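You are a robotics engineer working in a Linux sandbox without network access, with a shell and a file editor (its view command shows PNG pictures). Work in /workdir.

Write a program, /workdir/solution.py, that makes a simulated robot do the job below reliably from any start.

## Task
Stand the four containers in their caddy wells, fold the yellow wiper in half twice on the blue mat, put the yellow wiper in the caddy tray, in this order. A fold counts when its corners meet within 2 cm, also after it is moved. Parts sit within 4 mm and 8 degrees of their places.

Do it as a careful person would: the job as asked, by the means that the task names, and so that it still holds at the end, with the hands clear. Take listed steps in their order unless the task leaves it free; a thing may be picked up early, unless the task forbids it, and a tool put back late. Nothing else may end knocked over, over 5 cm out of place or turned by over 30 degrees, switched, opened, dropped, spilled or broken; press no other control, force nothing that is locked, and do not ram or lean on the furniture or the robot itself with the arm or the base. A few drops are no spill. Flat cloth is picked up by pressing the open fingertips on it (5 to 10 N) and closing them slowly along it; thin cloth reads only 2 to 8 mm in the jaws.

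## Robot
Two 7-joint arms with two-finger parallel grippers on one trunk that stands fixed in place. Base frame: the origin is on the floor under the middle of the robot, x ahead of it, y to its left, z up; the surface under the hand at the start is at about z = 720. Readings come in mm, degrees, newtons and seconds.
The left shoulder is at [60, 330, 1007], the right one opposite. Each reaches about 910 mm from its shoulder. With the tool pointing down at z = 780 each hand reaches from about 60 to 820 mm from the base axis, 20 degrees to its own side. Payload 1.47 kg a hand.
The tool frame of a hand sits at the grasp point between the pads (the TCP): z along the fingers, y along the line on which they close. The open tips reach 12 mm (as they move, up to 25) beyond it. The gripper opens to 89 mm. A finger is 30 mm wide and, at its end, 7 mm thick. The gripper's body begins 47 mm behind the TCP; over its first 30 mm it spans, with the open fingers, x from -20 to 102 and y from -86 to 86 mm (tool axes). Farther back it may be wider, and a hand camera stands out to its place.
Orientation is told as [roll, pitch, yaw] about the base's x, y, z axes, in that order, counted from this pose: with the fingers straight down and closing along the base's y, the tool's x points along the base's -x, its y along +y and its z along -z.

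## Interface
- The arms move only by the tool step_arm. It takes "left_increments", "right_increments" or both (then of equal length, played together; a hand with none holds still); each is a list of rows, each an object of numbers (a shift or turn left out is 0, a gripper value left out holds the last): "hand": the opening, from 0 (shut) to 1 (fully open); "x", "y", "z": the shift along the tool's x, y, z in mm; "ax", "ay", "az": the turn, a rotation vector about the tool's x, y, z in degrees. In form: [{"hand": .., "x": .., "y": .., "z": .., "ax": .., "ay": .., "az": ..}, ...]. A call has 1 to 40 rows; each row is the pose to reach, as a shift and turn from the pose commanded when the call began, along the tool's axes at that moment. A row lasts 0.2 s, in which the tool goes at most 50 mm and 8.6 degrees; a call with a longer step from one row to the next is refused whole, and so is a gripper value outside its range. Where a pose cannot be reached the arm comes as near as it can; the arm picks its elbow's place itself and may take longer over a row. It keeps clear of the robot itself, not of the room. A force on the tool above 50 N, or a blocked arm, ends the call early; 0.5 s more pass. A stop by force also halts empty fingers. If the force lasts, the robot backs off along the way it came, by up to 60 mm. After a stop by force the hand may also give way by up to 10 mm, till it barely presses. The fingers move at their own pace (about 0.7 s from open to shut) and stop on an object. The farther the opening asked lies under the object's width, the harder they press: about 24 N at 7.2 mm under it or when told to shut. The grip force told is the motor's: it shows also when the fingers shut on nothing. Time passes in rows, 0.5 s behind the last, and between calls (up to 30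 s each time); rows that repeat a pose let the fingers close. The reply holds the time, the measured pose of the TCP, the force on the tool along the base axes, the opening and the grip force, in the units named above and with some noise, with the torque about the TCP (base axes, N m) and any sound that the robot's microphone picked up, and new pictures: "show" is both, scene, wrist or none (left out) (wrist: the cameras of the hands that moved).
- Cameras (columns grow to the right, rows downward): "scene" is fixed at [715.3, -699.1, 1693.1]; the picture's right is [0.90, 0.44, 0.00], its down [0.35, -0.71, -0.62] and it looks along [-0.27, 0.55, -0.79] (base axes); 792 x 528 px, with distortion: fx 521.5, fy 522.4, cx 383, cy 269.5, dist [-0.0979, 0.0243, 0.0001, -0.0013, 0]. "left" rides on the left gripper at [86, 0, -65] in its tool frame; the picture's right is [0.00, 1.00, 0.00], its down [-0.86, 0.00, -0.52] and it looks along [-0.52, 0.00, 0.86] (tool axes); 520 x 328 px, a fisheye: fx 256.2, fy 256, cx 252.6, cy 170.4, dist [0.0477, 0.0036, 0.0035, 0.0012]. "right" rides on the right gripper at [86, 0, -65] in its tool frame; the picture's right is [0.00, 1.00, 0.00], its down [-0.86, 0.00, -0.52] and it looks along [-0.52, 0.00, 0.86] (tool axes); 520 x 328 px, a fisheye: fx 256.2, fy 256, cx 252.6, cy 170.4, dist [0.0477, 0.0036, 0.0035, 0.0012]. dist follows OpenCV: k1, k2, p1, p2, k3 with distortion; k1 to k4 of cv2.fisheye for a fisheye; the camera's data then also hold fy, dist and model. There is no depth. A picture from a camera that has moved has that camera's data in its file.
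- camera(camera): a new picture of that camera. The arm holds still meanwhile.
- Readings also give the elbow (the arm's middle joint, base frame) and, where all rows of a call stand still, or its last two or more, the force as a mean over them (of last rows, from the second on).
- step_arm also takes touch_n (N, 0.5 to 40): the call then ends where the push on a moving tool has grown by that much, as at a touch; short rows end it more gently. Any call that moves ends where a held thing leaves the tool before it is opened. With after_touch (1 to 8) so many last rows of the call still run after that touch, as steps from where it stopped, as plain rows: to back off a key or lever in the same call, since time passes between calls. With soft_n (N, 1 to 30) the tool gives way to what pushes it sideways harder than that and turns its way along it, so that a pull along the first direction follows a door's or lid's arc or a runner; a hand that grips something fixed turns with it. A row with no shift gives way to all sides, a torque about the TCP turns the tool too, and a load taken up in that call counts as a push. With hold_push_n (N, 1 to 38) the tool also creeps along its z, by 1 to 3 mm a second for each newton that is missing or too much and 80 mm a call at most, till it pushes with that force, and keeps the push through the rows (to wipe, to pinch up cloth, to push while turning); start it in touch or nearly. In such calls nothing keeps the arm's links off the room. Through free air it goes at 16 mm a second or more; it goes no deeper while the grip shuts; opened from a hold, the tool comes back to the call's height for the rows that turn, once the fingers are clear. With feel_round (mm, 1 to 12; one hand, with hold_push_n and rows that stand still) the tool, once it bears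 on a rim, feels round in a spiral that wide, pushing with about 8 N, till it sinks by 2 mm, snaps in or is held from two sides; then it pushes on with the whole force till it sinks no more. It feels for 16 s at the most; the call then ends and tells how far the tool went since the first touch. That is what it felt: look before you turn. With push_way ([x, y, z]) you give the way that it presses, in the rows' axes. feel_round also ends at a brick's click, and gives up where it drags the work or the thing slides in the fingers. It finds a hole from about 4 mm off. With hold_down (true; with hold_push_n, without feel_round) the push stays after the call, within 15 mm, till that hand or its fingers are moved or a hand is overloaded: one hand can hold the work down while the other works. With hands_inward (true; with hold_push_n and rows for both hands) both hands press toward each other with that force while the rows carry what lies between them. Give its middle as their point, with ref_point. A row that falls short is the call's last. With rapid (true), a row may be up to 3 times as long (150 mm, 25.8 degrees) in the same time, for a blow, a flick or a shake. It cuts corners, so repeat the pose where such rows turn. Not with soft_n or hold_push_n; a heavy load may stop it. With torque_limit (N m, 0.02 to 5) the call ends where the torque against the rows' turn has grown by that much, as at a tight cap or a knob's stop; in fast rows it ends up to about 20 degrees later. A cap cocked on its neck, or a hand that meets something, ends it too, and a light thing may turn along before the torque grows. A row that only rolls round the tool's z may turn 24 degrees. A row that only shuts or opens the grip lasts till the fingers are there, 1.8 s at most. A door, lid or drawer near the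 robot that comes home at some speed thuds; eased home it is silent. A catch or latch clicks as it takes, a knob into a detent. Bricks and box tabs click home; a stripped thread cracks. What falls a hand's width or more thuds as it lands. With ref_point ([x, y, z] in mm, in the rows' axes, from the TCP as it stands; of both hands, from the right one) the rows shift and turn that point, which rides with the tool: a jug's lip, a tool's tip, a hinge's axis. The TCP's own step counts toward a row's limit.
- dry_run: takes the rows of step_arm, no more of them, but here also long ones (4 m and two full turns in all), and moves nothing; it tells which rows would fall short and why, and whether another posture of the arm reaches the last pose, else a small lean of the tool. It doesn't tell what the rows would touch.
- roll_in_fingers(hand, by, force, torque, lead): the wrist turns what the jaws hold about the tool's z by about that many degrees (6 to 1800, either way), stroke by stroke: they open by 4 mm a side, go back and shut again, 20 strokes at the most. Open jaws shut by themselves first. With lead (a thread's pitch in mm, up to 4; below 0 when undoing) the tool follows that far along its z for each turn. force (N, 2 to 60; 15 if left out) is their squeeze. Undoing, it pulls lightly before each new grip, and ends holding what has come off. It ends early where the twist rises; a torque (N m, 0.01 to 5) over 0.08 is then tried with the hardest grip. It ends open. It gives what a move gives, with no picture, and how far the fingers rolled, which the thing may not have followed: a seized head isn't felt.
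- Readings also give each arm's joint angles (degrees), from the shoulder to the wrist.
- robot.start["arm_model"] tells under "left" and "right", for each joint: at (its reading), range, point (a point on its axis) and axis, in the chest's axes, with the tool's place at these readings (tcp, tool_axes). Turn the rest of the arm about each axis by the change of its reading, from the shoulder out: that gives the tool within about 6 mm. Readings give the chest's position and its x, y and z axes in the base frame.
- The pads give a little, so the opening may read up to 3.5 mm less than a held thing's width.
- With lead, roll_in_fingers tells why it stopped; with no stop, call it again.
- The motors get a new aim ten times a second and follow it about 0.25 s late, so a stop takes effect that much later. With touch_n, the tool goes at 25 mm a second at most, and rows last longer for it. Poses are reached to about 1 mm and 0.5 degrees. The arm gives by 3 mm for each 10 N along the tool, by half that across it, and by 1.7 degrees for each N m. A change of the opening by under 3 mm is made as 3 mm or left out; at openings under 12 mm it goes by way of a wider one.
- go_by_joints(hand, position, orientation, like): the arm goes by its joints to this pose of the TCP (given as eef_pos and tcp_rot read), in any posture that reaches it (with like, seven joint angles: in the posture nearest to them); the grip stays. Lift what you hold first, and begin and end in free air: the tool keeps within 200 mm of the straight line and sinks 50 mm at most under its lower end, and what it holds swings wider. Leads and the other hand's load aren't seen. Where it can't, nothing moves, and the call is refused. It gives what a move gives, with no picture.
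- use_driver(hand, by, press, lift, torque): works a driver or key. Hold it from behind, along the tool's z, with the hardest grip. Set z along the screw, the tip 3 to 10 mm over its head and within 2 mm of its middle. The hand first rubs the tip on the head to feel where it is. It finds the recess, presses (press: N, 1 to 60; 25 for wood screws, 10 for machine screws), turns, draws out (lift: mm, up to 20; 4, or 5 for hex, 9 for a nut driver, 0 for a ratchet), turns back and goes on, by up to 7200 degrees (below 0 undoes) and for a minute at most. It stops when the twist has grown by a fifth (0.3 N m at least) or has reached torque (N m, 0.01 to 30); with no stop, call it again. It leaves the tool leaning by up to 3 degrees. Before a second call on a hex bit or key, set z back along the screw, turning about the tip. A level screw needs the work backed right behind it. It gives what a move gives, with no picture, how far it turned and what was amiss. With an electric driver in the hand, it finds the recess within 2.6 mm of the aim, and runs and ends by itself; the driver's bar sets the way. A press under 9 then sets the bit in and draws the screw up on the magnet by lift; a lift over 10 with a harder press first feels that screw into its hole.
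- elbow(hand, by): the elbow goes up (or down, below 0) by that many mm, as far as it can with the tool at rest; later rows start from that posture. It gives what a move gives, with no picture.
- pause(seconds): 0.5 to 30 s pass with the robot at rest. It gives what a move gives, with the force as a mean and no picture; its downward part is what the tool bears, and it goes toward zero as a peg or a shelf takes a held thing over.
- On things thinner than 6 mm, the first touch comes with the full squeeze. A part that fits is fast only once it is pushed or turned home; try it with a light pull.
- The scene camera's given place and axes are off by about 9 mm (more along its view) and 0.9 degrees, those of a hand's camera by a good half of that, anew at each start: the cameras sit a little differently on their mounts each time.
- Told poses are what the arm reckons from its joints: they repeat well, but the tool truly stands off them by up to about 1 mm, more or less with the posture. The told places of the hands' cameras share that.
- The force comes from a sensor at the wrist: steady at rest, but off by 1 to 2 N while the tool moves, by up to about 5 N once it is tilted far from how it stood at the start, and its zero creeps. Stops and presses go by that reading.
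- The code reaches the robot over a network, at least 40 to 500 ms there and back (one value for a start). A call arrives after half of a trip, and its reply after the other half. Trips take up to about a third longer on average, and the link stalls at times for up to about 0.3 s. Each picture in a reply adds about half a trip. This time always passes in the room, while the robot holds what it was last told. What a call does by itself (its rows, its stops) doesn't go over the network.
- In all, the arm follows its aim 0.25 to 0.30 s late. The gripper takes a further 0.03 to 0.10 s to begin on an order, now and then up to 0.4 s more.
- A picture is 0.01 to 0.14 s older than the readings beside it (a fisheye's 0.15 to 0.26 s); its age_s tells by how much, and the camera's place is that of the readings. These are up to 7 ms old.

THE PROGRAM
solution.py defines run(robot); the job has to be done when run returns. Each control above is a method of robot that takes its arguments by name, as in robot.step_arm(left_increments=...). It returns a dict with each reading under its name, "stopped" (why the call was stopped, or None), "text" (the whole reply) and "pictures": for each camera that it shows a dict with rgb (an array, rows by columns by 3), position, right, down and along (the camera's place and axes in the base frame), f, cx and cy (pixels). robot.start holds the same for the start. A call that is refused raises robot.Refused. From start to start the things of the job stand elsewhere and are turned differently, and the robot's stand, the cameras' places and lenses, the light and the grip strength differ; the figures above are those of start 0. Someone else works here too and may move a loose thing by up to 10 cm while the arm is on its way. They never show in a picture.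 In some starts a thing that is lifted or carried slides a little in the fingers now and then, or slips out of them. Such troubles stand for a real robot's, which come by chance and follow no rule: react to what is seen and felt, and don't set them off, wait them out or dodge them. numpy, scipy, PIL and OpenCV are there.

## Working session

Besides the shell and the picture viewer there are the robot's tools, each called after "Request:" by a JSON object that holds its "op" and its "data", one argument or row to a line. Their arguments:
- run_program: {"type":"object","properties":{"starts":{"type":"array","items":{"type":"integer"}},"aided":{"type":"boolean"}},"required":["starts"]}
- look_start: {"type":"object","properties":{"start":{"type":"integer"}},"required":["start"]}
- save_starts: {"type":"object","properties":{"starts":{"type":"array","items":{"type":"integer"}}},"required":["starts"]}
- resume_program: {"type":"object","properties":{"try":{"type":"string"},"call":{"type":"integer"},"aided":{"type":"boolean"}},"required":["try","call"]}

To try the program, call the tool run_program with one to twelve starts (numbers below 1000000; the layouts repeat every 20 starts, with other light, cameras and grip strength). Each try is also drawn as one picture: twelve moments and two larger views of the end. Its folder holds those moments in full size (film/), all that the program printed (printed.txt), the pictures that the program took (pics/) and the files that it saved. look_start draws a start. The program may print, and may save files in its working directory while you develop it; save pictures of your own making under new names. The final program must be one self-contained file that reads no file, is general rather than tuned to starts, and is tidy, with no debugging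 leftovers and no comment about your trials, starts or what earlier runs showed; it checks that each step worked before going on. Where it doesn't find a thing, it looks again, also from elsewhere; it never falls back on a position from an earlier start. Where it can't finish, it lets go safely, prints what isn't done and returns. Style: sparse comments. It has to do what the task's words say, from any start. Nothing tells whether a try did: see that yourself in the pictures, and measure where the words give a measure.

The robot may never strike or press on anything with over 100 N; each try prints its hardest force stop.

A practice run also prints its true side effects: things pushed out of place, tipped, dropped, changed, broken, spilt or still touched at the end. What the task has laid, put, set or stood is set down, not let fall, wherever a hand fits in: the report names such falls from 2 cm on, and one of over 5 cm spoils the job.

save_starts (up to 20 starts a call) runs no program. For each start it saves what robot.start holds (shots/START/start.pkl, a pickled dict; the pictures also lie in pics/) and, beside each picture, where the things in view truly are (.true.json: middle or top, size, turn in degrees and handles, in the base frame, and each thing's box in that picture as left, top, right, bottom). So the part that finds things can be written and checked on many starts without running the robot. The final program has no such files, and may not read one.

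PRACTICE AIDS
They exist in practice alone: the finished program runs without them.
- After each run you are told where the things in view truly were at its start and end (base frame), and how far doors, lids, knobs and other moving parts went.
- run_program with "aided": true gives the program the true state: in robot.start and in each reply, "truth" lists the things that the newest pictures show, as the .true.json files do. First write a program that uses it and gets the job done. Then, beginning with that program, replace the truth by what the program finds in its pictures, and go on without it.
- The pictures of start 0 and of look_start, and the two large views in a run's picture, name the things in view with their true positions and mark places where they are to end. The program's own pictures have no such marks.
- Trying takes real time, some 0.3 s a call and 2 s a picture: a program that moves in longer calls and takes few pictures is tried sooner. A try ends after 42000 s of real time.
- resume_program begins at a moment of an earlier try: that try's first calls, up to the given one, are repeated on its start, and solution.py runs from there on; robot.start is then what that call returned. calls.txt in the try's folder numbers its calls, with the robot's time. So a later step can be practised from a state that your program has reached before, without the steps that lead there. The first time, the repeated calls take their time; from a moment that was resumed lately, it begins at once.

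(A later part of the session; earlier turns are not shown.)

```bash
cd /workdir; sed -n 291,560p src/p3_bench.py
```

```text
        changes = [now[shift:shift + count] - self.gripped[:count] for shift in range(46)]
        sag = np.argmin([np.abs(change - change.mean(0)).mean() for change in changes])
        note("  sag", sag)  #D
        return sag

    def pick(self, hand, container):
        grasp = self.aim(hand, container)
        self.arms.go({hand: grasp._replace(z=self.arms.pose(hand).z)})
        if self.arms.move({hand: grasp}, speed=25, touch_n=5):
            raise Trouble(f"the hand met something over the {container.name}")
        self.arms.grip([hand], 2 * container.radius - 9)
        note("  grip", hand, self.arms.width(hand), self.arms.read(hand, "gripper_force"), self.arms.read(hand, "force"))  #D
        if not self.holds(hand, container):
            raise Trouble(f"the {container.name} is not in the fingers")
        self.gripped, self.slid = self.bands(hand, container), 0

    def route(self, hand, container, goal, heights):
        """The lowest and shortest clear way to a pose over the goal, as poses to pass."""
        start, obstacles = self.arms.pose(hand), self.bench.obstacles(container)
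        load = container._replace(grasp=container.grasp + self.slid)
        yaws = np.array([start.yaw, wound(hand, goal).yaw])
        ends = np.array([start[:2], goal[:2]])
        vias = plane_grid([self.bench.middle, ends[:, 1].mean()], (180, 300), 30.0).reshape(-1, 2)
        vias = np.vstack([ends.mean(0), vias[np.argsort(norm(vias - ends[0]) + norm(vias - ends[1]))[:120]]])
        for levels in sorted(itertools.combinations_with_replacement(heights + load.grasp, 2), key=max):
            first, last = (Pose(*p, z, yaw) for p, z, yaw in zip(ends, levels, yaws))
            if not (reachable(hand, first, 4) and reachable(hand, last, 4)):
                continue
            tight = self.bench.clearance([first, last], 2 * container.radius, obstacles, load).min()
            for via, turn in itertools.product(vias, (0.5, 1, 0)):
                corners = first, Pose(*via, last.z, first.yaw + turn * (last.yaw - first.yaw)), last
                poses = np.vstack([np.linspace(a, b, 16) for a, b in zip(corners, corners[1:])])
                if reachable(hand, corners[1], 4) and self.bench.clearance(
                        poses, 2 * container.radius, obstacles, load).min() > np.clip(tight - 2, 3, 14):
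                    return corners
        raise Trouble(f"there is no clear way for the {container.name}")

    def carry(self, hand, container, goal, heights):
        way = self.route(hand, container, goal, heights)
        note("  route", np.round(way).tolist())  #D
        for pose, speed in zip(way, (80, 160, 160)):
            self.arms.go({hand: pose}, speed=speed)
            self.bench.standing[container] = np.array(pose[:2])
            if not self.holds(hand, container) or pose is way[0] and self.sag(hand, container) > self.slid + 12:
                raise Trouble(f"the {container.name} slipped")
        self.slid = self.sag(hand, container)

    def free_spot(self, hand, container):
        """A clear place on the mat, near the hand, where the right hand can take the container."""
        bench, here = self.bench, np.array(self.arms.pose(hand)[:2])
        obstacles = bench.obstacles(container)
        spots = plane_grid([bench.middle, 0], (165, 330), 15.0).reshape(-1, 2)
        room = norm(spots[:, None] - obstacles[:, :2]).min(1) - container.radius
        room[bench.in_tray(spots)] = 0
        cost = norm(spots - here) + 0.5 * spots[:, 1] + 8 * np.maximum(70 - room, 0)
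        for k in np.argsort(cost):
            taken = self.best_grasp("right", container, spots[k], 270) if room[k] > 20 else None
            if taken and taken[1] > 15 and reach_margin("right", taken[0]._replace(z=TRAVEL_Z)) > 30:
                put = self.best_grasp(hand, container, spots[k], self.arms.pose(hand).yaw)
                if put and put[1] > 15:
                    return put[0]
        raise Trouble("there is no free place on the mat")

    def let_go(self, hand, container):
        self.arms.grip([hand], self.opening(container) - 8)
        self.arms.rise([hand], TRAVEL_Z, speed=150)

    def set_down(self, hand, container, heights):
        goal = self.free_spot(hand, container)
        self.carry(hand, container, goal, heights)
        if self.arms.pose(hand).z > goal.z + self.slid + 50:
            self.arms.move({hand: goal._replace(z=goal.z + self.slid + 45)}, speed=100)
        self.arms.feel_down(hand, goal.z - 8, 3)
        note("  set", bool(self.arms.state["stopped"]), self.arms.pose(hand).z - goal.z, self.arms.read(hand, "force"))  #D
        self.let_go(hand, container)

    def seat_pose(self, container):
        bench = self.bench
        poses = [Pose(*bench.well(container), CADDY_FLOOR + container.grasp, bench.caddy[2] + yaw) for yaw in (270, 90)]
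        gaps = bench.clearance(poses, self.opening(container) - 8, bench.obstacles(container))
        return poses[int(gaps[0] < min(gaps[1], 8))]

    def insert(self, container):
        """Lower the held container into its well; tells whether it went down to the floor."""
        arms = self.arms
        for _ in range(3):
            caddy, seat = self.bench.caddy, self.seat_pose(container)
            self.carry("right", container, seat, OVER_WELLS)
            if self.slid > 4:
                return False
            arms.go({"right": seat._replace(z=seat.z + 55)}, speed=100, rest=2)
            if not self.bench.check_caddy(self.bench.look("right")):
                return False
            if self.bench.caddy is caddy:
                break
        arms.feel_down("right", seat.z + 36, 3, 25)
        arms.move({"right": seat._replace(z=arms.pose("right").z)})
        arms.move({"right": seat._replace(z=seat.z - 5)}, speed=14, touch_n=4)
        note("  down", bool(arms.state["stopped"]), np.array(arms.pose("right")) - seat, arms.read("right", "force"))  #D
        for radius in (4, 8, None):
            if not self.holds("right", container):
                raise Trouble(f"the {container.name} slipped")
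            short = arms.pose("right").z - seat.z
            if short < 14 or short - self.sag("right", container) < 14:
                return True
            if radius:
                arms.send({"right": [{"z": 0.0}] * 2}, hold_push_n=8, feel_round=radius)
                note("  feel", np.array(arms.pose("right")) - seat, arms.state["text"][-300:])  #D
        return False

    def raising(self, container, middle, angle):
        """Poses that take a lying container with a slanted hand, turn it upright and set it down."""
        ground = self.bench.ground(middle)
        length = min(0.57 * container.height, 62) + 31 - container.radius
        take = Pose(*(middle + heading(angle) * (length - container.height / 2)), ground + 31, angle, 45)
        high = take._replace(z=ground + length + 30)
        return [take, high, high._replace(pitch=0), high._replace(pitch=-45), take._replace(z=ground + length, pitch=-45)]

    def can_raise(self, hand, container, middle, angle):
        bench, poses = self.bench, self.raising(container, middle, angle)
        return (not bench.in_tray(middle, -60) and bench.on_mat(np.array(poses[0][:2]), 45)
                and all(reachable(hand, p, 30, 125) for p in poses + [poses[0]._replace(z=TRAVEL_Z)])
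                and bench.clearance(poses, JAW_SPAN, bench.obstacles(container)).min() > 15)

    def look_at_lying(self, container):
        """The hand that reaches the lying container, and its grasp from above after a look from there."""
        bench = self.bench
        for _ in range(3):
            middle, angle = bench.lying[container]
            options = [(h, within_reach(h, Pose(*middle, bench.ground(middle) + 28, angle + turn), 178))
                       for h in HANDS for turn in (0, 180)]
            options = [(h, p._replace(z=p.z + 0.4 * norm(p[4:]))) for h, p in options if reachable(h, p, 0) and norm(p[4:]) < 17]
            if not options:
                break
            gaps = bench.clearance([p for _, p in options], self.opening(container), bench.obstacles(container))
            ease = [0.02 * reach_margin(h, p) - abs(p.roll) - 0.3 * abs(p.pitch) for h, p in options]
            hand, grasp = options[np.argmax(np.minimum(gaps, 15) + ease)]
            self.arms.park([OTHER[hand]])
            view = bench.look_from({hand: within_reach(hand, grasp._replace(z=TRAVEL_Z))})[hand]
            if not bench.note_lying(view, container, middle, 120):
                break
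            seen, heads = bench.lying[container]
            if norm(seen - middle) < 15 and abs(wrap(heads - angle)) < 15:
                return hand, Pose(*(grasp[:2] + seen - middle), grasp.z, grasp.yaw + wrap(heads - angle), *grasp[4:])
        raise Trouble(f"the {container.name} cannot be taken where it lies")

    def take_lying(self, hand, container, grasp):
        self.arms.go({hand: within_reach(hand, grasp._replace(z=TRAVEL_Z))}, opening=self.opening(container))
        self.arms.go({hand: grasp._replace(z=grasp.z + 70)}, speed=120)
        self.arms.feel_down(hand, grasp.z, 5, 25)
        self.arms.grip([hand], 2 * container.radius - 9)
        if not self.holds(hand, container):
            raise Trouble(f"the {container.name} is not in the fingers")

    def lay_for_raising(self, hand, container, grasp):
        """Move a lying container to where a slanted hand has room for it."""
        bench = self.bench
        middle, angle = bench.lying[container]
        spots = plane_grid([bench.middle, 0], (150, 510), 30.0).reshape(-1, 2)
        spots = spots[norm(spots[:, None] - bench.obstacles(container)[:, :2]).min(1) > 95]
        for spot, heads in itertools.product(spots[np.argsort(norm(spots - middle))], (90, 270, 135, 225, 180)):
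            goal = Pose(*spot, grasp.z + MAT_Z - bench.ground(middle), grasp.yaw + heads - angle, *grasp[4:])
            if (reachable(hand, goal) and reachable(hand, goal._replace(z=TRAVEL_Z), 25)
                    and self.can_raise(hand, container, spot, heads)):
                break
        else:
            raise Trouble(f"there is no room to stand the {container.name} up")
        self.take_lying(hand, container, grasp)
        for pose in (self.arms.pose(hand)._replace(z=TRAVEL_Z), goal._replace(z=TRAVEL_Z), goal._replace(z=goal.z + 25)):
            self.arms.go({hand: within_reach(hand, pose, 170)}, speed=130)
        self.arms.feel_down(hand, goal.z - 3, 3)
        self.let_go(hand, container)
        bench.lying[container] = spot, heads

    def stand_up(self, container):
        bench, arms = self.bench, self.arms
        for _ in range(3):
            hand, grasp = self.look_at_lying(container)
            hands = [h for h in (hand, *HANDS) if self.can_raise(h, container, *bench.lying[container])]
            if hands:
                break
            self.lay_for_raising(hand, container, grasp)
        else:
            raise Trouble(f"the {container.name} cannot be stood up")
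        hand = hands[0]
        take, *turn, put = self.raising(container, *bench.lying[container])
        arms.park([OTHER[hand]])
        self.take_lying(hand, container, take)
        for pose in turn:
            arms.go({hand: pose}, speed=80)
        arms.feel_down(hand, put.z - 10, 3)
        arms.grip([hand], self.opening(container))
        arms.move({hand: Pose(*(put[:2] - 60 * heading(put.yaw)), put.z + 60, *put[3:])}, speed=80)
        arms.park([hand])
        del bench.lying[container]
        bench.standing[container] = put[:2] + (31 - container.radius) * heading(put.yaw)

    def stand(self, container):
        bench = self.bench
        if self.choose_hand(container)[1] == "left":
            self.pick("left", container)
            self.set_down("left", container, OVER_MAT)
        self.pick("right", container)
        if not self.insert(container):
            self.set_down("right", container, OVER_WELLS)
            bench.look_at_caddy()
            raise Trouble(f"the {container.name} did not go into its well")
        self.let_go("right", container)
        bench.standing.pop(container)
        bench.seated.add(container)

    def confirm(self):
        """Look at the wells, from a second side too where a container does not show."""
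        bench = self.bench
        doubtful = set(bench.seated)
        for spot, yaw in (((0, 10), 270), ((20, -40), 90), ((190, 0), 180)):
            view = bench.look_at_caddy(spot, yaw)
            doubtful = {c for c in doubtful if not self.is_seated(view, c)}
            if not doubtful:
                break
        bench.seated -= doubtful

    def empty_hands(self):
        """Set down what a hand still holds, where it is, and come clear."""
        arms = self.arms
        for hand in HANDS:
            if arms.width(hand) > 15 and arms.read(hand, "gripper_force") > 5:
                arms.feel_down(hand, MAT_Z + 28, 3, 25)
            arms.grip([hand], min(arms.width(hand) + 18, JAW_SPAN))
        arms.rise(HANDS, TRAVEL_Z, speed=100)

    def run(self):
        bench, tries = self.bench, self.tries
        while True:
            left = [c for c in CONTAINERS if c not in bench.seated and tries[c] < CONTAINER_TRIES]
            if not left:
                self.confirm()
                self.lost = {c for c in CONTAINERS if c not in bench.seated and tries[c] < CONTAINER_TRIES}
                if not self.lost:
                    return
                continue
            container = left[0]
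            try:
                for container in [c for c in left if c in self.lost]:
                    self.search(container)
                    self.lost.remove(container)
                container = max(left, key=self.urgency)
                note("STAND", container.name, self.arms.state["t"])  #D
                if container in bench.lying:
                    self.stand_up(container)
                if container in bench.standing:
                    self.stand(container)
                tries[container] += 1
            except Trouble as trouble:
                note("TROUBLE", str(trouble)[:90], np.array(self.arms.pose("left")), np.array(self.arms.pose("right")), self.arms.state["t"])  #D
                tries[container] += 1
                self.lost.update(left if tries[container] % 3 == 0 else [container])
                self.empty_hands()
```

```bash
cd /workdir; sed -n 1,330p src/p4_cloth.py
```

```text
# ---------------------------------------------------------------- the wiper

PINCH_OPENING, WIDE_OPENING = 44.0, 80.0
HANG_HEIGHT, BUNDLE_RADIUS, DIAGONAL = 312.0, 56.0, 335.0
# Near a corner's tip the fingers gather all the layers that lie there, farther in only the top one.
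TIP_DEPTH, TOP_LAYER_DEPTH = 18.0, 44.0
SPREAD_ROUNDS, FOLD_TRIES = 24, 14
# What the jaws read on a ridge of one layer and of two.
ONE_LAYER, TWO_LAYERS = (1.7, 4.2), (3.3, 8.6)

# The fingertips of both hands, on a line that runs from the right to the left one. `left` and `right` are the yaws
# counted from that line, so that 0 and 180 have the cameras face each other; `lean` tips the fingers across the line
# and `splay` toward each other.
Pair = namedtuple("Pair", "x y line gap height left right lean splay", defaults=(0.0, 0.0))

# A place to take the wiper: `out` points away from the cloth, `belief` is how likely it is one of its own corners.
Hold = namedtuple("Hold", "tip out depth belief")


def pair_poses(pair):
    poses = {}
    for hand in HANDS:
        out = SIDE[hand] * heading(pair.line)
        upright = over_mat(pair[:2] + pair.gap / 2 * out, pair.height, pair.line + getattr(pair, hand))
        poses[hand] = tilted(upright, pair.lean * heading(pair.line - 90) - pair.splay * out)
    return poses


def pair_of(left, right):
    middle, across = (fingertips(left) + fingertips(right)) / 2, (fingertips(left) - fingertips(right))[:2]
    line = wrap(bearing(across) - 90) + 90
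    return Pair(*middle[:2], line, norm(across), middle[2] - MAT_Z, left.yaw - line, right.yaw - line)


def shifted(pair, ahead, **changes):
    """The pair, moved across its line."""
    x, y = np.array(pair[:2]) + ahead * heading(pair.line - 90)
    return pair._replace(x=x, y=y, **changes)


def splay_for(gap):
    return 0.3 * max(236 - gap, 0)


def hands_apart(poses):
    """Whether two upright hands, each taken as four discs, keep clear of each other and of the other arm."""
    for hand, other in itertools.permutations(HANDS):
        arm = np.linspace(SHOULDER[other][:2], poses[other][:2], 20)
        if norm(arm - poses[hand][:2]).min() < 0.6 * (arm_span(other, poses[other]) - 350):
            return False
    centres, radii = np.array([(0, 0), (-68, 0), (0, 62), (0, -62)]), np.array([60, 44, 30, 30])
    left, right = (pose[:2] + turned(centres, pose.yaw) for pose in poses.values())
    return (norm(left[:, None] - right) > radii[:, None] + radii).all()


class Wiper:
    """Looks at the wiper and handles it with one hand or both."""

    def __init__(self, bench):
        self.bench, self.arms = bench, bench.arms
        self.spot = bench.heap.mean(0) if len(bench.heap) else np.array([bench.middle, 0.0])
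        self.near_edge = bench.middle - MAT_DEPTH / 2
        bench.heap = np.zeros((0, 2))

    @property
    def lane(self):
        """The y at which the open wiper lies clear of the caddy."""
        return max(0.0, self.bench.obstacles()[:, 1].max() + 224)

    def look(self, hands=HANDS):
        """The wiper's outline, from over its middle."""
        elsewhere = [np.array([self.bench.middle - 30, y]) for y in (-250, 300, 30)]
        for attempt in range(7):
            options = [(h, view_pose(self.spot, 400 + 10 * attempt, yaw)) for h in hands for yaw in (180, 150, 210)]
            hand, pose = max(options, key=lambda o: min(reach_margin(*o), 40) - 0.1 * abs(o[1].yaw - 180) - SIDE[o[0]])
            self.make_room([OTHER[hand]], self.spot[1])
            view = self.bench.look_from({hand: within_reach(hand, pose)})[hand]
            try:
                outline = Outline(view, self.spot, self.near_edge, self.bench.ground(self.spot) + 2)
            except Trouble:
                if not elsewhere:
                    raise
                self.spot = elsewhere.pop()
                continue
            shift, self.spot = norm(outline.middle - self.spot), outline.middle
            show(outline)  #D
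            if shift < 90 and (outline.shown(outline.points, 3).all() or attempt > 2):
                return outline
        raise Trouble("the wiper cannot be seen whole")

    def make_room(self, hands, y):
        """Take these hands well to their own sides of y."""
        aside = {h: self.arms.pose(h)._replace(x=400, y=y + 350 * SIDE[h], z=980, pitch=0, roll=0) for h in hands
                 if SIDE[h] * (self.arms.pose(h).y - y) < 330}
        self.arms.rise(aside, TRAVEL_Z)
        if aside:
            self.arms.move({h: p._replace(yaw=azimuth(h, p) + 180 + np.clip(wrist_turn(h, p), -110, 110))
                            for h, p in aside.items()}, speed=240)

    def held(self, hand):
        return 0.7 < self.arms.width(hand) < 16

    def can_touch(self, hand, pose, opening=PINCH_OPENING):
        bench = self.bench
        return (reachable(hand, pose, 8, 150) and pose.x > self.near_edge + 8
                and bench.clearance([pose], opening, bench.obstacles())[0] > 4)

    def can_take(self, pair):
        return all(self.can_touch(h, pose) for h, pose in pair_poses(pair).items())

    def reach_down(self, poses, opening, travel=TRAVEL_Z):
        """Bring the fingertips to poses just over the wiper, from above."""
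        arms = self.arms
        over = {h: p._replace(z=travel) for h, p in poses.items()}
        if len(poses) == 2:
            pair = pair_of(*over.values())
            over = pair_poses(pair._replace(gap=max(pair.gap, 250)))
        arms.rise(poses, travel)
        arms.raise_elbows()
        arms.go({h: within_reach(h, p) for h, p in over.items()}, opening=opening, speed=240)
        arms.raise_elbows()
        arms.go({h: p._replace(z=p.z + 45) for h, p in poses.items()})
        arms.go(poses, speed=90)

    def press(self, hands, push):
        """Close the fingers slowly, pressing them down with this force."""
        arms, options = self.arms, {"hold_push_n": push} if push else {}
        for _ in range(3):
            start = max(arms.width(h) for h in hands)
            ramp = np.r_[[start] * 4, np.arange(start - 7, 13, -7), 0]
            if not arms.send({h: [{"hand": min(float(w) / JAW_SPAN, 1.0)} for w in ramp] for h in hands}, **options):
                break
        if min(arms.read(h, "gripper_force") for h in hands) < 12:
            arms.grip(hands, 0)
        note("  press", {h: (arms.width(h), float(arms.pose(h).z)) for h in hands})  #D

    def pinch(self, poses, opening=PINCH_OPENING, push=8):
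        self.reach_down(poses, opening)
        self.press(poses, push)
        if not all(self.held(h) for h in poses):
            raise Trouble("the fingers gathered no cloth")

    def reads(self, hands, widths):
        return all(widths[0] < self.arms.width(h) < widths[1] for h in hands)

    def unpinch(self, hands, opening=PINCH_OPENING):
        """Open the fingers while pressing them down, which draws the ridge flat again."""
        ramp = np.r_[np.arange(14, opening, 7), opening + 5, opening + 5] / JAW_SPAN
        self.arms.send({h: [{"hand": min(float(w), 1.0)} for w in ramp] for h in hands}, hold_push_n=7)
        for z in (765, 790):
            self.arms.rise(hands, z)

    def draw(self, hand, poses, speed=80.0):
        """Move one hand through these poses, holding the wiper."""
        for pose in poses:
            self.arms.go({hand: within_reach(hand, pose)}, speed=speed)
            if not self.held(hand):
                raise Trouble("the wiper slipped out")

    def pair(self):
        return pair_of(*(self.arms.pose(h) for h in HANDS))

    def sweep(self, pairs, speed=110.0, hands=HANDS):
        """Move the hands through these places, holding the wiper."""
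        tracks = {h: [] for h in hands}
        for a, b in zip(np.array(pairs), np.array(pairs[1:])):
            way = Pair(*(b - a))
            turn = max(abs(way.line + way.left), abs(way.line + way.right), abs(way.line)) + norm(way[-2:])
            steps = int(np.ceil(max(norm([way.x, way.y, way.gap, way.height]) / (0.2 * speed), turn / 6, 1)))
            for share in np.linspace(0, 1, steps + 1)[1:]:
                for hand in hands:
                    tracks[hand].append(within_reach(hand, pair_poses(Pair(*(a + (b - a) * share)))[hand]))
        self.spot = np.array(pairs[-1][:2])
        if self.arms.play(tracks) or not all(self.held(h) for h in hands):
            raise Trouble("the wiper slipped out")
        if any(norm(self.arms.read(h, "eef_pos") - tracks[h][-1][:3]) > 14 for h in hands):
            raise Trouble("the hands fell short")

    def over_the_edge(self, hang, low):
        """The way down in front of the bench and back over its edge, which wipes out hems and pleats."""
        back = hang._replace(x=self.near_edge - 45, line=90, lean=-22)
        return [back, back._replace(height=low), shifted(back, 150, height=min(low, 70))]

    def release(self, hands, opening=22.0):
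        self.arms.grip(hands, opening)
        self.arms.rise(hands, TRAVEL_Z)

    def let_go(self):
        """Draw whatever is still held down onto the mat and open the hands."""
        arms = self.arms
        holding = [h for h in HANDS if self.held(h) and arms.pose(h).z > 790]
        free = [h for h in HANDS if h not in holding]
        if free:
            self.release(free, PINCH_OPENING)
        if holding:
            poses = {h: arms.pose(h) for h in holding}
            middle = np.mean([fingertips(p) for p in poses.values()], 0)
            shift = np.array([min(self.bench.middle, 560), self.lane + 60]) - middle[:2]
            shift = shift * min(1, (middle[2] - MAT_Z) / max(norm(shift), 1))
            self.make_room(free, middle[1] + shift[1] / 2)
            arms.move({h: within_reach(h, Pose(*(p[:2] + shift), 765, *p[3:])) for h, p in poses.items()}, speed=110)
            self.spot = middle[:2] + shift / 2
            self.release(holding, PINCH_OPENING)
        arms.park(HANDS)


class Spreading:
    """Lays the wiper out hand over hand.

    Hung from one corner and any other place and then drawn onto the mat, it trails a neighbouring corner.
    The hand at the first corner keeps its hold while the other one takes that second corner.
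    """

    def __init__(self, wiper):
        self.wiper, self.arms, self.bench = wiper, wiper.arms, wiper.bench
        self.chance = np.random.default_rng(0)
        self.holding = {}
        self.passes = self.span = 0
        self.crumpled = True

    @staticmethod
    def holds(outline, depth):
        """The tips of the outline, and places along it that are no corner."""
        points = outline.points
        found = [Hold(c.tip, bearing(-c.legs.sum(0)), depth if c.quality > 0.5 else tip_depth(),
                      c.quality + 0.4 * (c.tip[0] < points[:, 0].min() + 25)) for c in outline.corners()]
        normals = bearing((np.roll(points, -20, 0) - np.roll(points, 20, 0)).T) - 90
        return found + [Hold(p, out, 24, 0.0) for p, out in zip(points[::30], normals[::30])
                        if outline.at(outline.depth, [p - 24 * heading(out)])[0] > 17]

    def grips(self, hand, hold):
        """The poses in which this hand can take a hold, with its camera over the cloth."""
        spot = hold.tip - hold.depth * heading(hold.out)
        poses = (wound(hand, over_mat(spot, 8, hold.out + turn)) for turn in (0, 20, -20, 40, -40))
        return (pose for pose in poses if self.wiper.can_touch(hand, pose) and self.has_room(hand, pose))

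    def has_room(self, hand, pose):
        if not self.holding:
            return True
        held = self.arms.pose(OTHER[hand])
        span = np.subtract(pose[:2], held[:2])
        return norm(span) > 145 and SIDE[hand] * span[1] > 0 and hands_apart({hand: pose, OTHER[hand]: held})

    def first_holds(self, outline, known):
        """Hands and holds: those known to be good, then the sides of a crumpled wiper or the tips of any other."""
        def worth(hold):
            return (-np.sign(hold.belief) if self.crumpled else min(hold.belief, 0.9)) + 0.1 * self.chance.normal()

        holds = sorted(self.holds(outline, TOP_LAYER_DEPTH), key=worth, reverse=True)
        return [(hand, hold) for hold in known + holds for hand in HANDS]

    def next_holds(self, outline, anchor):
        """The free hand and its holds, first the one that is most likely the corner next to the held one."""
        held = self.arms.pose(anchor)[:2]

        def worth(hold):
            distance = norm(hold.tip - held)
            return hold.belief - max(distance - 340, 0) / 80 - max(250 - distance, 0) / 300 + 0.04 * self.chance.normal()

        holds = sorted(self.holds(outline, TOP_LAYER_DEPTH if self.span > DIAGONAL else tip_depth()), key=worth, reverse=True)
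        tip = holds[0].tip
        if self.holding[anchor] > 0.1 and holds[0].belief > 0.85 and norm(tip - held) > CLOTH + 10:
            # Hung by two opposite corners, the wiper would bring the other two onto each other.
            around = np.roll(outline.points, -norm(outline.points - tip).argmin(), 0)
            holds[:0] = [Hold(around[k], bearing(around[k + 15] - around[k - 15]) - 90, 22, 0.0) for k in (80, -80)]
        note("  far", norm(tip - held), self.holding, self.span)  #D
        return [(OTHER[anchor], hold) for hold in holds]

    def take(self, options):
        """Take the first hold within reach. Farther from the edge, the fingers get only the top one of several layers."""
        wiper = self.wiper
        hand, hold = next(((h, hold) for h, hold in options if any(self.grips(h, hold))), (None, None))
        if hand is None:
            raise Trouble("the wiper cannot be taken where it lies")
        note("  HOLD", hand, hold.tip, hold.out, float(hold.belief), "depth", hold.depth, "true", nearest_true(hold.tip))  #D
        if not self.holding:
            self.arms.park([OTHER[hand]])
        pose = next(self.grips(hand, hold))
        wiper.reach_down({hand: pose}, PINCH_OPENING, 840 if self.holding else TRAVEL_Z)
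        wiper.press([hand], 7)
        self.crumpled = False
        for depth in (hold.depth + 5, hold.depth + 28) if hold.belief or not wiper.held(hand) else ():
            deeper = Pose(*(hold.tip - depth * heading(hold.out)), *pose[2:])
            if wiper.reads([hand], ONE_LAYER) or not (wiper.can_touch(hand, deeper) and self.has_room(hand, deeper)):
                break
            wiper.unpinch([hand])
            self.arms.go({hand: deeper._replace(z=785)}, opening=PINCH_OPENING)
            self.arms.go({hand: deeper}, speed=90)
            wiper.press([hand], 7)
        if not wiper.held(hand):
            raise Trouble("the fingers gathered no cloth")
        belief = (hold.belief + 0.1) * (1 if wiper.reads([hand], ONE_LAYER) else 0.4)
        self.holding = {hand: belief, **{h: 0.3 * earlier for h, earlier in self.holding.items()}}

    def stretch(self, pair):
        """Draw the hands apart till the cloth between them is taut."""
        def pull():
            return (self.arms.read("right", "force") - self.arms.read("left", "force"))[:2] @ heading(pair.line) / 2
        slack = pull()
        while pull() - slack < 0.9 and pair.gap < 385:
            wider = pair._replace(gap=pair.gap + (6 if 245 < pair.gap < 285 else 10))
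            self.wiper.sweep([pair, wider], 60)
            pair = wider
        note("  stretch", pair.gap, pull(), slack)  #D
        return pair._replace(gap=pair.gap - 7)

    def hang(self):
        """Lift the wiper so that it hangs free, and taut where both hands hold it."""
        wiper = self.wiper
        hang = Pair(wiper.near_edge / 2 + 280, wiper.lane + 80, 90, 260, HANG_HEIGHT, 0, 180)
        newest = next(iter(self.holding))
        if len(self.holding) == 1:
            self.arms.park([OTHER[newest]])
            wiper.draw(newest, [self.arms.pose(newest)._replace(z=MAT_Z + 400), pair_poses(hang)[newest]], 150)
            return hang
        take = wiper.pair()
        gap, inward = take.gap - 15, getattr(hang, newest)
        high = take._replace(x=np.clip(take.x, 400, 560), height=190, gap=gap, splay=splay_for(gap))
        hang = hang._replace(gap=gap, splay=high.splay, **{newest: np.clip(getattr(take, newest), inward - 40, inward + 40)})
        wiper.sweep([take, take._replace(height=50, splay=high.splay), high, hang], 130)
        return self.stretch(hang)

    def lay(self, hang, anchor):
        """Draw the hanging wiper over the bench's edge onto the mat."""
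        wiper = self.wiper
        right = wiper.lane + (55 if anchor == "right" else max(140 - hang.gap, -85))
        start = hang._replace(y=right + hang.gap / 2, splay=splay_for(hang.gap))
        end = start._replace(x=min(wiper.near_edge + 325, 725 - np.clip(hang.gap - 280, 0, 70)), height=20)
```

```bash
cd /workdir; sed -n 331,640p src/p4_cloth.py; cat dev/dbg.py
```

```text
        if "right" not in self.holding:
            start, end = start._replace(y=start.y - 270), end._replace(y=end.y - 40)
        self.arms.raise_elbows(self.holding)
        wiper.sweep([hang, *wiper.over_the_edge(start, 120), end], hands=self.holding)
        wiper.spot = np.array(shifted(end, -135)[:2])
        return end

    def put_down(self, hand, end):
        """Let go of a hold, brushing it outward so that it comes to lie flat."""
        self.arms.grip([hand], 11 + self.arms.width(hand))
        clear = pair_poses(shifted(end, 24, gap=end.gap + 48, height=12))[hand]
        self.arms.move({hand: within_reach(hand, clear)}, speed=40)
        self.wiper.release([hand], 34)
        del self.holding[hand]

    def draw_aside(self, anchor):
        """Swing the trailing end toward the free hand, and leave the cloth slack."""
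        side, tip = SIDE[anchor], fingertips(self.arms.pose(anchor))[:2]
        way = np.clip(self.wiper.lane + 350 - tip[1], 40, 170)
        out, slack = (over_mat(tip + [x, side * y], 20, 180 - 125 * side) for x, y in ((-15, way), (-27, way - 17)))
        self.wiper.draw(anchor, [out, tilted(slack, (0, -22 * (anchor == "left")))])

    def look_beside(self, anchor):
        wiper, hand = self.wiper, OTHER[anchor]
        spot = np.array([max(wiper.near_edge + 160, 420), self.arms.pose(anchor).y - 240 * SIDE[anchor]])
        self.arms.raise_elbows()
        view = self.bench.look_from({hand: within_reach(hand, view_pose(spot, 400, 180))})[hand]
        outline = Outline(view, spot, wiper.near_edge)
        show(outline)  #D
        return outline

    @staticmethod
    def crossing(outline, length):
        """The pair at both sides of the wiper, this far from its near edge; None unless that edge lies whole."""
        tips = sorted((c.tip for c in outline.corners() if c.quality > 0.4), key=lambda tip: tip[0])[:2]
        if len(tips) < 2 or abs(norm(tips[0] - tips[1]) - CLOTH + 3) > 10:
            return None
        ends = []
        for tip, way in zip(sorted(tips, key=lambda tip: -tip[1]), (-1, 1)):
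            side = np.roll(outline.points, -norm(outline.points - tip).argmin(), 0)[::way]
            ends.append(side[np.argmax(norm(side - tip) > length - 1)])
        left, right = ends
        return Pair(*(left + right) / 2, bearing(left - right), norm(left - right) - 28, 8, 180, 180)

    def midline(self, outline):
        """The pair at both ends of the middle line, if the wiper lies flat to well beyond it."""
        take, beyond = (self.crossing(outline, length) for length in (CLOTH / 2, 205))
        if take: note("  midline?", self.crossing(outline, 1).gap + 28, take.gap + 28, beyond.gap + 28, np.array(take))  #D
        flat = take and all(CLOTH - short < pair.gap + 28 < CLOTH + 4 for pair, short in ((take, 18), (beyond, 23)))
        return take if flat and self.wiper.can_take(take) else None

    def hemline(self, outline):
        take = self.crossing(outline, CLOTH / 8)
        return take if take and take.gap > 235 and self.wiper.can_take(take) else None

    def turn_over(self, take):
        """Lift the wiper along its near edge, so that it hangs without pleats, and lay it out from there."""
        wiper = self.wiper
        wiper.pinch(pair_poses(take))
        self.holding = dict.fromkeys(HANDS, 1.0)
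        hang = take._replace(x=take.x + 40, line=90, gap=CLOTH - 30, height=275)
        wiper.sweep([wiper.pair(), take._replace(gap=hang.gap, height=50), hang])
        peek("turn hang")  #D
        self.lay(hang, "left")
        self.holding = {}
        wiper.release(HANDS, 34)

    def hand_over(self):
        """Lay the wiper out from the new hold, and keep only the better hold unless a whole edge has come to lie."""
        hang, anchor = self.hang(), max(self.holding, key=self.holding.get)
        peek("hang")  #D
        end, self.span = self.lay(hang, anchor), hang.gap
        if len(self.holding) == 2:
            self.put_down(OTHER[anchor], end)
            if 195 < end.gap < 300 and self.hemline(self.look_beside(anchor)):
                self.put_down(anchor, end)
        if self.holding:
            self.draw_aside(anchor)

    def round(self, known):
        """Take a new hold and lay the wiper out again, unless it is ready to be folded."""
        if self.holding:
            self.passes += 1
            if self.passes > 6:
                raise Trouble("a pleat does not come out")
            anchor, = self.holding
            outline = self.look_beside(anchor)
            note("  BULK", outline.depth.max())  #D
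            if outline.depth.max() > BUNDLE_RADIUS:
                self.take(self.next_holds(outline, anchor))
            elif self.passes > 1 and self.wiper.reads([anchor], ONE_LAYER):
                # What is rolled up between two hands unrolls when it hangs from one.
                self.passes = 0
            else:
                raise Trouble("the wiper lies in a bundle")
        else:
            outline, self.passes = self.wiper.look(), 0
            if take := self.midline(outline):
                return take
            if take := self.hemline(outline):
                return self.turn_over(take)
            self.take(self.first_holds(outline, known))
        return self.hand_over()

    def run(self, known):
        """Spread the wiper, beginning with a known hold if there is one; gives the pair that takes it for the first fold."""
        self.holding = {}
        for count in range(SPREAD_ROUNDS):
            note("ROUND", count, "t", self.arms.state["t"], self.holding); time_up(self.arms.state["t"] + (0 if count else 150))  #D
            try:
                if take := self.round([] if count else known):
                    return take
            except Trouble as trouble:
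                note("TROUBLE", str(trouble), self.arms.state["t"]); dump(self.arms)  #D
                print(f"Taking the wiper anew, since {trouble}.")
                self.holding = {}
                self.wiper.let_go()
        raise Trouble("the wiper does not lie flat")


class Folding:
    """Folds the wiper in half by lifting it at both ends of the fold line and laying the halves down together."""

    def __init__(self, wiper):
        self.wiper, self.arms = wiper, wiper.arms

    def gather(self, take, opening, push, widths):
        """Pinch the fold line, and again if a ridge has jammed in the fingers or lacks a layer."""
        wiper = self.wiper
        wiper.pinch(pair_poses(take), opening, push)
        for change in (-4, 2):
            if not wiper.reads(HANDS, widths):
                wiper.unpinch(HANDS, opening)
                wiper.pinch(pair_poses(take), opening + change, push)

    def first(self, take):
        """Leaves a strip that points away from the robot, with the fold on its right."""
        wiper = self.wiper
        self.gather(take, PINCH_OPENING, 8, (1.7, 3.8))
        hang = take._replace(height=158, gap=CLOTH - 30)
        wiper.sweep([wiper.pair(), hang], 80)
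        peek("fold hang")  #D
        radius, pivot = 228, max(wiper.lane - 20, wiper.near_edge - 320)
        high, low, _ = wiper.over_the_edge(hang._replace(y=pivot + radius), 55)
        arc = [Pair(*((low.x, pivot) + radius * heading(line)), line, *low[3:]) for line in np.linspace(90, 12, 14)]
        end = shifted(arc[-1], 50, height=12, lean=-25)
        wiper.sweep([hang, high, low], 120)
        wiper.sweep([*arc, end], 90)
        wiper.release(HANDS)
        wiper.spot = np.array(shifted(end, -62)[:2])

    def strip_middle(self):
        """The pair at both ends of the line across the strip's middle."""
        outline = self.wiper.look()
        middle, turn, size = outline.rectangle()
        flaw = np.abs((np.abs(turned(outline.points - middle, -turn)) - size / 2).max(1)).max()
        spans("strip flaw %.1f" % flaw, turn, None, False)  #D
        if np.any(np.abs(size - [CLOTH, CLOTH / 2 - 2]) > 8) or flaw > 8:
            raise Trouble("the first fold is uneven")
        return Pair(*(middle - 2 * heading(turn + 90)), turn + 90, 114, 3, 180, 0, splay=1)

    def second(self):
        """Leaves a packet with the new fold on its far side. A wide pinch takes both layers alike."""
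        wiper, take = self.wiper, self.strip_middle()
        self.gather(take, WIDE_OPENING, variant(), TWO_LAYERS)
        wiper.bench.look("left"); spans("pinched v%d" % _D["n"], take.line - 90, take[:2], False)  #D
        hang = take._replace(height=150, splay=4)
        high, low, _ = wiper.over_the_edge(hang._replace(y=wiper.lane + 40), 55)
        laid = [shifted(low, ahead, height=13, lean=-30) for ahead in (130, 260)]
        wiper.sweep([take, hang, high, low, shifted(low, 70), *laid], 80)
        wiper.release(HANDS)
        wiper.spot = np.array(shifted(laid[-1], -50)[:2])


class Packet:
    """The twice folded wiper. Its diagonal runs from the closed corner to the tip, where the four loose ones lie."""

    def __init__(self, wiper):
        self.wiper, self.arms, self.bench = wiper, wiper.arms, wiper.bench
        self.diagonal = 135.0
        self.outline = self.tip = self.stagger = None

    def is_square(self):
        self.outline = outline = self.wiper.look()
        _, turn, size = outline.rectangle()
        self.diagonal += wrap(turn + 45 - self.diagonal, 90)
        self.tip = outline.tips(self.diagonal).mean(0)
        inside = self.tip - 30 * heading(self.diagonal)
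        width = sum(np.median(outline.extent(inside, self.diagonal + way, [-6, 0, 6])) for way in (-45, 135))
        self.stagger = max(width - CLOTH / 2 + 4, 0)
        note("  PACKET size", size, "stagger", self.stagger, "heel", norm(np.subtract(*outline.tips(self.diagonal + 90))), "diagonal", self.diagonal, "true", stack3(self))  #D
        return np.all(np.abs(size - CLOTH / 2) < 14)

    def at_tip(self, depth, height):
        return over_mat(self.tip - depth * heading(self.diagonal), height, self.diagonal)

    def measure(self, hand):
        """How far the corners are fanned out, seen from above, and how far one stands up, seen from low down."""
        bench, out, ground = self.bench, heading(self.diagonal), self.bench.ground(self.tip) + 1
        self.wiper.make_room([OTHER[hand]], self.tip[1])
        poses = view_pose(self.tip - 22 * out, 175, self.diagonal), view_pose(self.tip - 165 * out, 80, self.diagonal, -25)
        above, low = (bench.look_from({hand: within_reach(hand, pose)}, rise=False)[hand] for pose in poses)
        self.arms.rise([hand], 800)
        top, side = (Outline(v, self.tip, self.wiper.near_edge, ground, palest) for v, palest in ((above, 0.2), (low, 0.14)))
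        tips = top.tips(self.diagonal)
        self.tip = tips.mean(0)
        seen = side.extent(low.origin[:2], self.diagonal, np.arange(-24, 25, 2)).max(initial=1)
        curl = (1 - ((tips - low.origin[:2]) @ out).max() / seen) * (low.origin[2] - ground)
        note("  MEASURE v%d fan" % _D["n"], norm(tips[0] - tips[1]), "curl", curl, "true", stack3(self))  #D
        return max(norm(tips[0] - tips[1]), self.stagger) if top.is_plain(self.tip, self.diagonal) else np.inf, abs(curl)

    def smooth(self):
        """Stroke corners that stand up down toward the tip."""
        for depth, height, speed in ((36, 50, 200), (36, 11, 90), (8, 8, 40)):
            self.arms.go({"left": self.at_tip(depth, height)._replace(yaw=self.diagonal + 90)}, speed=speed, opening=0)
        self.arms.send({"left": [{"z": 0.0}] * 8}, hold_push_n=1.8)
        self.arms.rise(["left"], 800)

    def tidy(self):
        """Bring the four corners together; tells whether they meet."""
        fan, curl = self.measure("left")
        for limit in (9, 12):
            if curl > limit and fan < 16:
                self.smooth()
                fan, curl = self.measure("left")
        return np.hypot(fan, curl) < 20

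    def store(self):
        """Draw the wiper by its closed corner low over the rim into the tray; tells whether it lies there folded."""
        wiper, bench = self.wiper, self.bench
        spot = self.outline.tips(self.diagonal + 180).mean(0) + 13 * heading(self.diagonal)
        wiper.make_room(["left"], spot[1])
        bench.look_at_caddy()
        wiper.pinch({"right": over_mat(spot, 6, self.diagonal)}, 70, 4)
        wiper.draw("right", [over_mat(spot, 30, self.diagonal)], 50)
        for goal in bench.caddy[:2] + turned([(-45, 190), (-40, -20), (-10, -58), (36, -72)], bench.caddy[2]):
            way, track = bearing(spot - goal), []
            spots = np.linspace(spot, goal, int(norm(goal - spot) / 14) + 2)
            for spot in spots[1:]:
                self.diagonal += np.degrees(norm(spots[1] - spots[0]) / 125) * np.sin(np.radians(way - self.diagonal))
                track.append(within_reach("right", tilted(over_mat(spot, 36, self.diagonal), (12, 0)), 180))
            wiper.spot = spot + 85 * heading(self.diagonal)
            if self.arms.play({"right": track}) or not wiper.held("right"):
                raise Trouble("the wiper slipped out")
        wiper.draw("right", [track[-1]._replace(z=track[-1].z - 24)], 40)
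        wiper.release(["right"], 40)
        return self.is_square() and bench.in_tray(self.outline.points, -4).all() and np.hypot(*self.measure("right")) < 17


def fold_and_store(bench):
    """Tells whether the wiper lies folded in the tray; a fold that has not come out is shaken open and made again."""
    wiper = Wiper(bench)
    spreading, folding, loose = Spreading(wiper), Folding(wiper), []
    for _ in range(FOLD_TRIES):
        try:
            take = spreading.run(loose)
            note("FLAT", wiper.arms.state["t"])  #D
            folding.first(take)
            folding.second()
            packet = Packet(wiper)
            if packet.is_square() and packet.tidy() and packet.is_square() and packet.store() and go_on():
                return True
            note("REDO", wiper.arms.state["t"])  #D
            loose = [Hold(packet.tip, packet.diagonal, TOP_LAYER_DEPTH, 1.0)]
        except Trouble as trouble:
            note("TROUBLE", str(trouble), wiper.arms.state["t"]); dump(wiper.arms)  #D
            print(f"Trying again, since {trouble}.")
            loose = []
            wiper.let_go()
    return False


# ---------------------------------------------------------------- the job

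def do_job(bench, to_do):
    """Work off the steps in their order, striking each from the list once it is seen to be done."""
    for shift in (0, 70, -40, 130):
        try:
            bench.survey(shift)
            break
        except Trouble as trouble:
            print(f"Looking again, since {trouble}.")
    else:
        raise Trouble("the mat and the caddy were not found")
    containers = Containers(bench)
    containers.run()
    save_bench(bench); note("CLOTH", len(bench.seated), bench.arms.state["t"], bench.middle, bench.caddy)  #D
    for container in bench.seated:
        del to_do[container]
    if len(bench.seated) == len(CONTAINERS) and fold_and_store(bench):
        del to_do["wiper"]
        containers.confirm()
        to_do.update({c: f"the {c.name} has left its well" for c in CONTAINERS if c not in bench.seated})


def run(robot):
    bench = Bench(robot)
    to_do = {c: f"the {c.name} does not stand in its well" for c in CONTAINERS}
    to_do["wiper"] = "the wiper does not lie folded in the tray"
    try:
        do_job(bench, to_do)
    except (Trouble, robot.Refused) as trouble:
        print(f"Giving up, since {trouble}.")
        Containers(bench).empty_hands()
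    bench.arms.park(HANDS)
    note("RESULT", not to_do, bench.arms.state["t"])  #D
    print("Not done: " + "; ".join(to_do.values()) + "." if to_do else "Done.")


import pickle, time
np.set_printoptions(precision=1, suppress=True, linewidth=200)
_log = open("log.txt", "w")
_D = dict(n=0, truth={}, t0=time.time())
def note(*a):
    print(*[("%.2f" % x if isinstance(x, (float, np.floating)) else x) for x in a], file=_log, flush=True)
def keep(hand, reply, mount):
    _D["n"] += 1
    for t in reply.get("truth") or []:
        _D["truth"][t["name"]] = t
    pickle.dump((reply["pictures"][hand], mount, reply.get("truth")), open("v%03d_%s.pkl" % (_D["n"], hand), "wb"))
def off(c, spot):
    t = _D["truth"].get(c.name)
    return "v%d" % _D["n"], (np.round(spot - t["centre"][:2], 1).tolist() if t else None)
def corners_true():
    t = _D["truth"].get("yellow wiper")
    return np.array(t["own_corners"]) if t else None
def tell(tag):
    C = corners_true()
    if C is not None:
        note("  T", tag, str(C.astype(int).tolist()).replace(" ", ""), "d", str(np.r_[norm(C - np.roll(C, -1, 0)), norm(C[:2] - C[2:])].round().astype(int).tolist()).replace(" ", ""), _D["truth"]["yellow wiper"]["lies_open"])
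def peek(tag):
    if _D.get("aided"):
        r = _D["robot"].camera(camera="scene")
        for t in r.get("truth") or []:
            _D["truth"][t["name"]] = t
        tell(tag)
_look = Bench.look
def _look2(self, hand):
    _D["robot"], _D["aided"] = self.robot, "truth" in self.robot.start
    _D["view"] = _look(self, hand)
    return _D["view"]
Bench.look = _look2
def show(o):
    import sys; tag = sys._getframe(2).f_code.co_name; tag = sys._getframe(3).f_code.co_name if tag == 'look' else tag
    v = _D["view"]; c = o.middle; H = 225
    im = np.ascontiguousarray(v.sample(v.rgb, lift(plane_grid(c, H, 1.0), 722))[::-1, ::-1, ::-1]).astype(np.uint8)
    px = lambda p: (int(round(H - (p[1] - c[1]))), int(round(H - (p[0] - c[0]))))
    for k in o.corners():
        cv2.putText(im, "%d" % (k.quality * 100), px(k.tip - 16 * k.legs.sum(0) + [-5, 10]), 0, .5, (255, 255, 255), 1)
    C = corners_true()
    for i, p in enumerate(C if C is not None else []):
        cv2.circle(im, px(p), 2, (0, 0, 255), -1); cv2.putText(im, str(i), px(p + [3, -3, 0]), 0, .5, (0, 0, 255), 1)
    cv2.putText(im, "v%d %s (%d,%d)" % (_D["n"], tag, *c), (3, 16), 0, .55, (0, 255, 0), 2)
    cv2.imwrite("c%03d.png" % _D["n"], im)
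    tell("v%d %s" % (_D["n"], tag))
def save_bench(b):
    pickle.dump((b.mounts, b.middle, b.caddy, b.heap, b.gains, b.ends), open("bench.pkl", "wb"))
def load_bench(robot, path):
    b = Bench(robot)
    b.arms.state = robot.pause(seconds=0.5)
    b.mounts, b.middle, b.caddy, b.heap, *more = pickle.load(open(path, "rb"))
    if more: b.gains, b.ends = more
    b.seated = set(CONTAINERS)
    _D["robot"], _D["aided"] = robot, "truth" in robot.start
    return b
def pairs_true(tag):
    C = corners_true()
    if C is not None:
        note("  P", tag, {"%d%d" % (i, j): (C[i] - C[j]).astype(int).tolist() for i in range(4) for j in range(i) if norm(C[i] - C[j]) < 70})
def dump(arms, tag=""):
    note("  DUMP", tag, arms.state["stopped"], [l for l in arms.state["text"].split("\n") if not l.startswith(("left_", "right_", "chest", "t:", "left joints", "right joints"))])
    for h in HANDS:
        note("    ", h, np.array(arms.pose(h)), arms.read(h, "joint angles"), arms.read(h, "elbow"), arms.width(h))
def pick_case(cases, first):
    import os
    case = cases[int(os.path.basename(os.getcwd())[:3]) - first]
    note("case", case)
    return case
def short(arms):
    for l in arms.state["text"].split("\n"):
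        if "out of reach" in l or "left the tool" in l or "blocked" in l:
            note("  SHORT", l.replace("out of reach, approached as far as the arm can", "")[:150], [np.round(arms.pose(h)).astype(int).tolist() for h in HANDS], "t", arms.state["t"])
def stack_true(p):
    C = corners_true()
    return None if C is None else (turned(C[:, :2] - p.tip, -p.diagonal).T.round().astype(int).tolist(), round(true_gap()))
def true_gap():
    C = corners_true()
    return norm(C[:, None] - C).max()
def closeups(p):
    if not p.bench.in_tray(p.middle, -60) and p.fan < 50 and np.all(np.abs(p.size - 148) < 28):
        for d in (-130, 0, 130):
            p.arms.move({"right": within_reach("right", view_pose(p.tip + d * heading(p.diagonal), 165, p.diagonal + 90))}, rest=2, speed=240)
            p.bench.look("right")
        note("  closeups", _D["n"] - 2)
def my_start():
    import os
    return int(os.getcwd().split("start")[-1])
def stack3(p):
    C = corners_true()
    if C is None: return None
    d = C - C.mean(0)
    return np.vstack([turned(d[:, :2], -p.diagonal).T, C[:, 2] - 720]).round().astype(int).tolist(), round(true_gap())
def nearest_true(tip):
    C = corners_true()
    if C is None: return None
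    d = norm(C[:, :2] - tip)
    return int(d.argmin()), np.sort(d)[:2].round().tolist()
def along_true(tip, turn):
    C = corners_true()
    return None if C is None else ((C[:, :2] - tip) @ heading(turn)).round().tolist()
def spans(tag, turn, centre=None, look=True):
    if not _D.get("aided"): return
    if look and tag != "strip":
        for t in _D["robot"].camera(camera="scene").get("truth") or []: _D["truth"][t["name"]] = t
    C = corners_true(); L = turned(C[:, :2] - (C[:, :2].mean(0) if centre is None else centre), -turn)
    note("  LOCAL", tag, str(np.c_[L, C[:, 2] - 720].round().astype(int).tolist()).replace(" ", ""))
def variant():
    _D["folds"] = _D.get("folds", 0) + 1
    v = VARIANTS[(_D["folds"] + my_start()) % len(VARIANTS)]
    note("VARIANT", v)
    return v
def go_on():
    note("PASSED", _D["folds"])
    return _D["folds"] >= FOLDS_WANTED
class TimeUp(Exception): pass
def time_up(t):
    if t > TIME_CAP: raise TimeUp()
FOLDS_WANTED, TIME_CAP, VARIANTS = 1, 1e9, [76]
def tip_depth():
    return (18.0, 26.0)[my_start() % 2]
```

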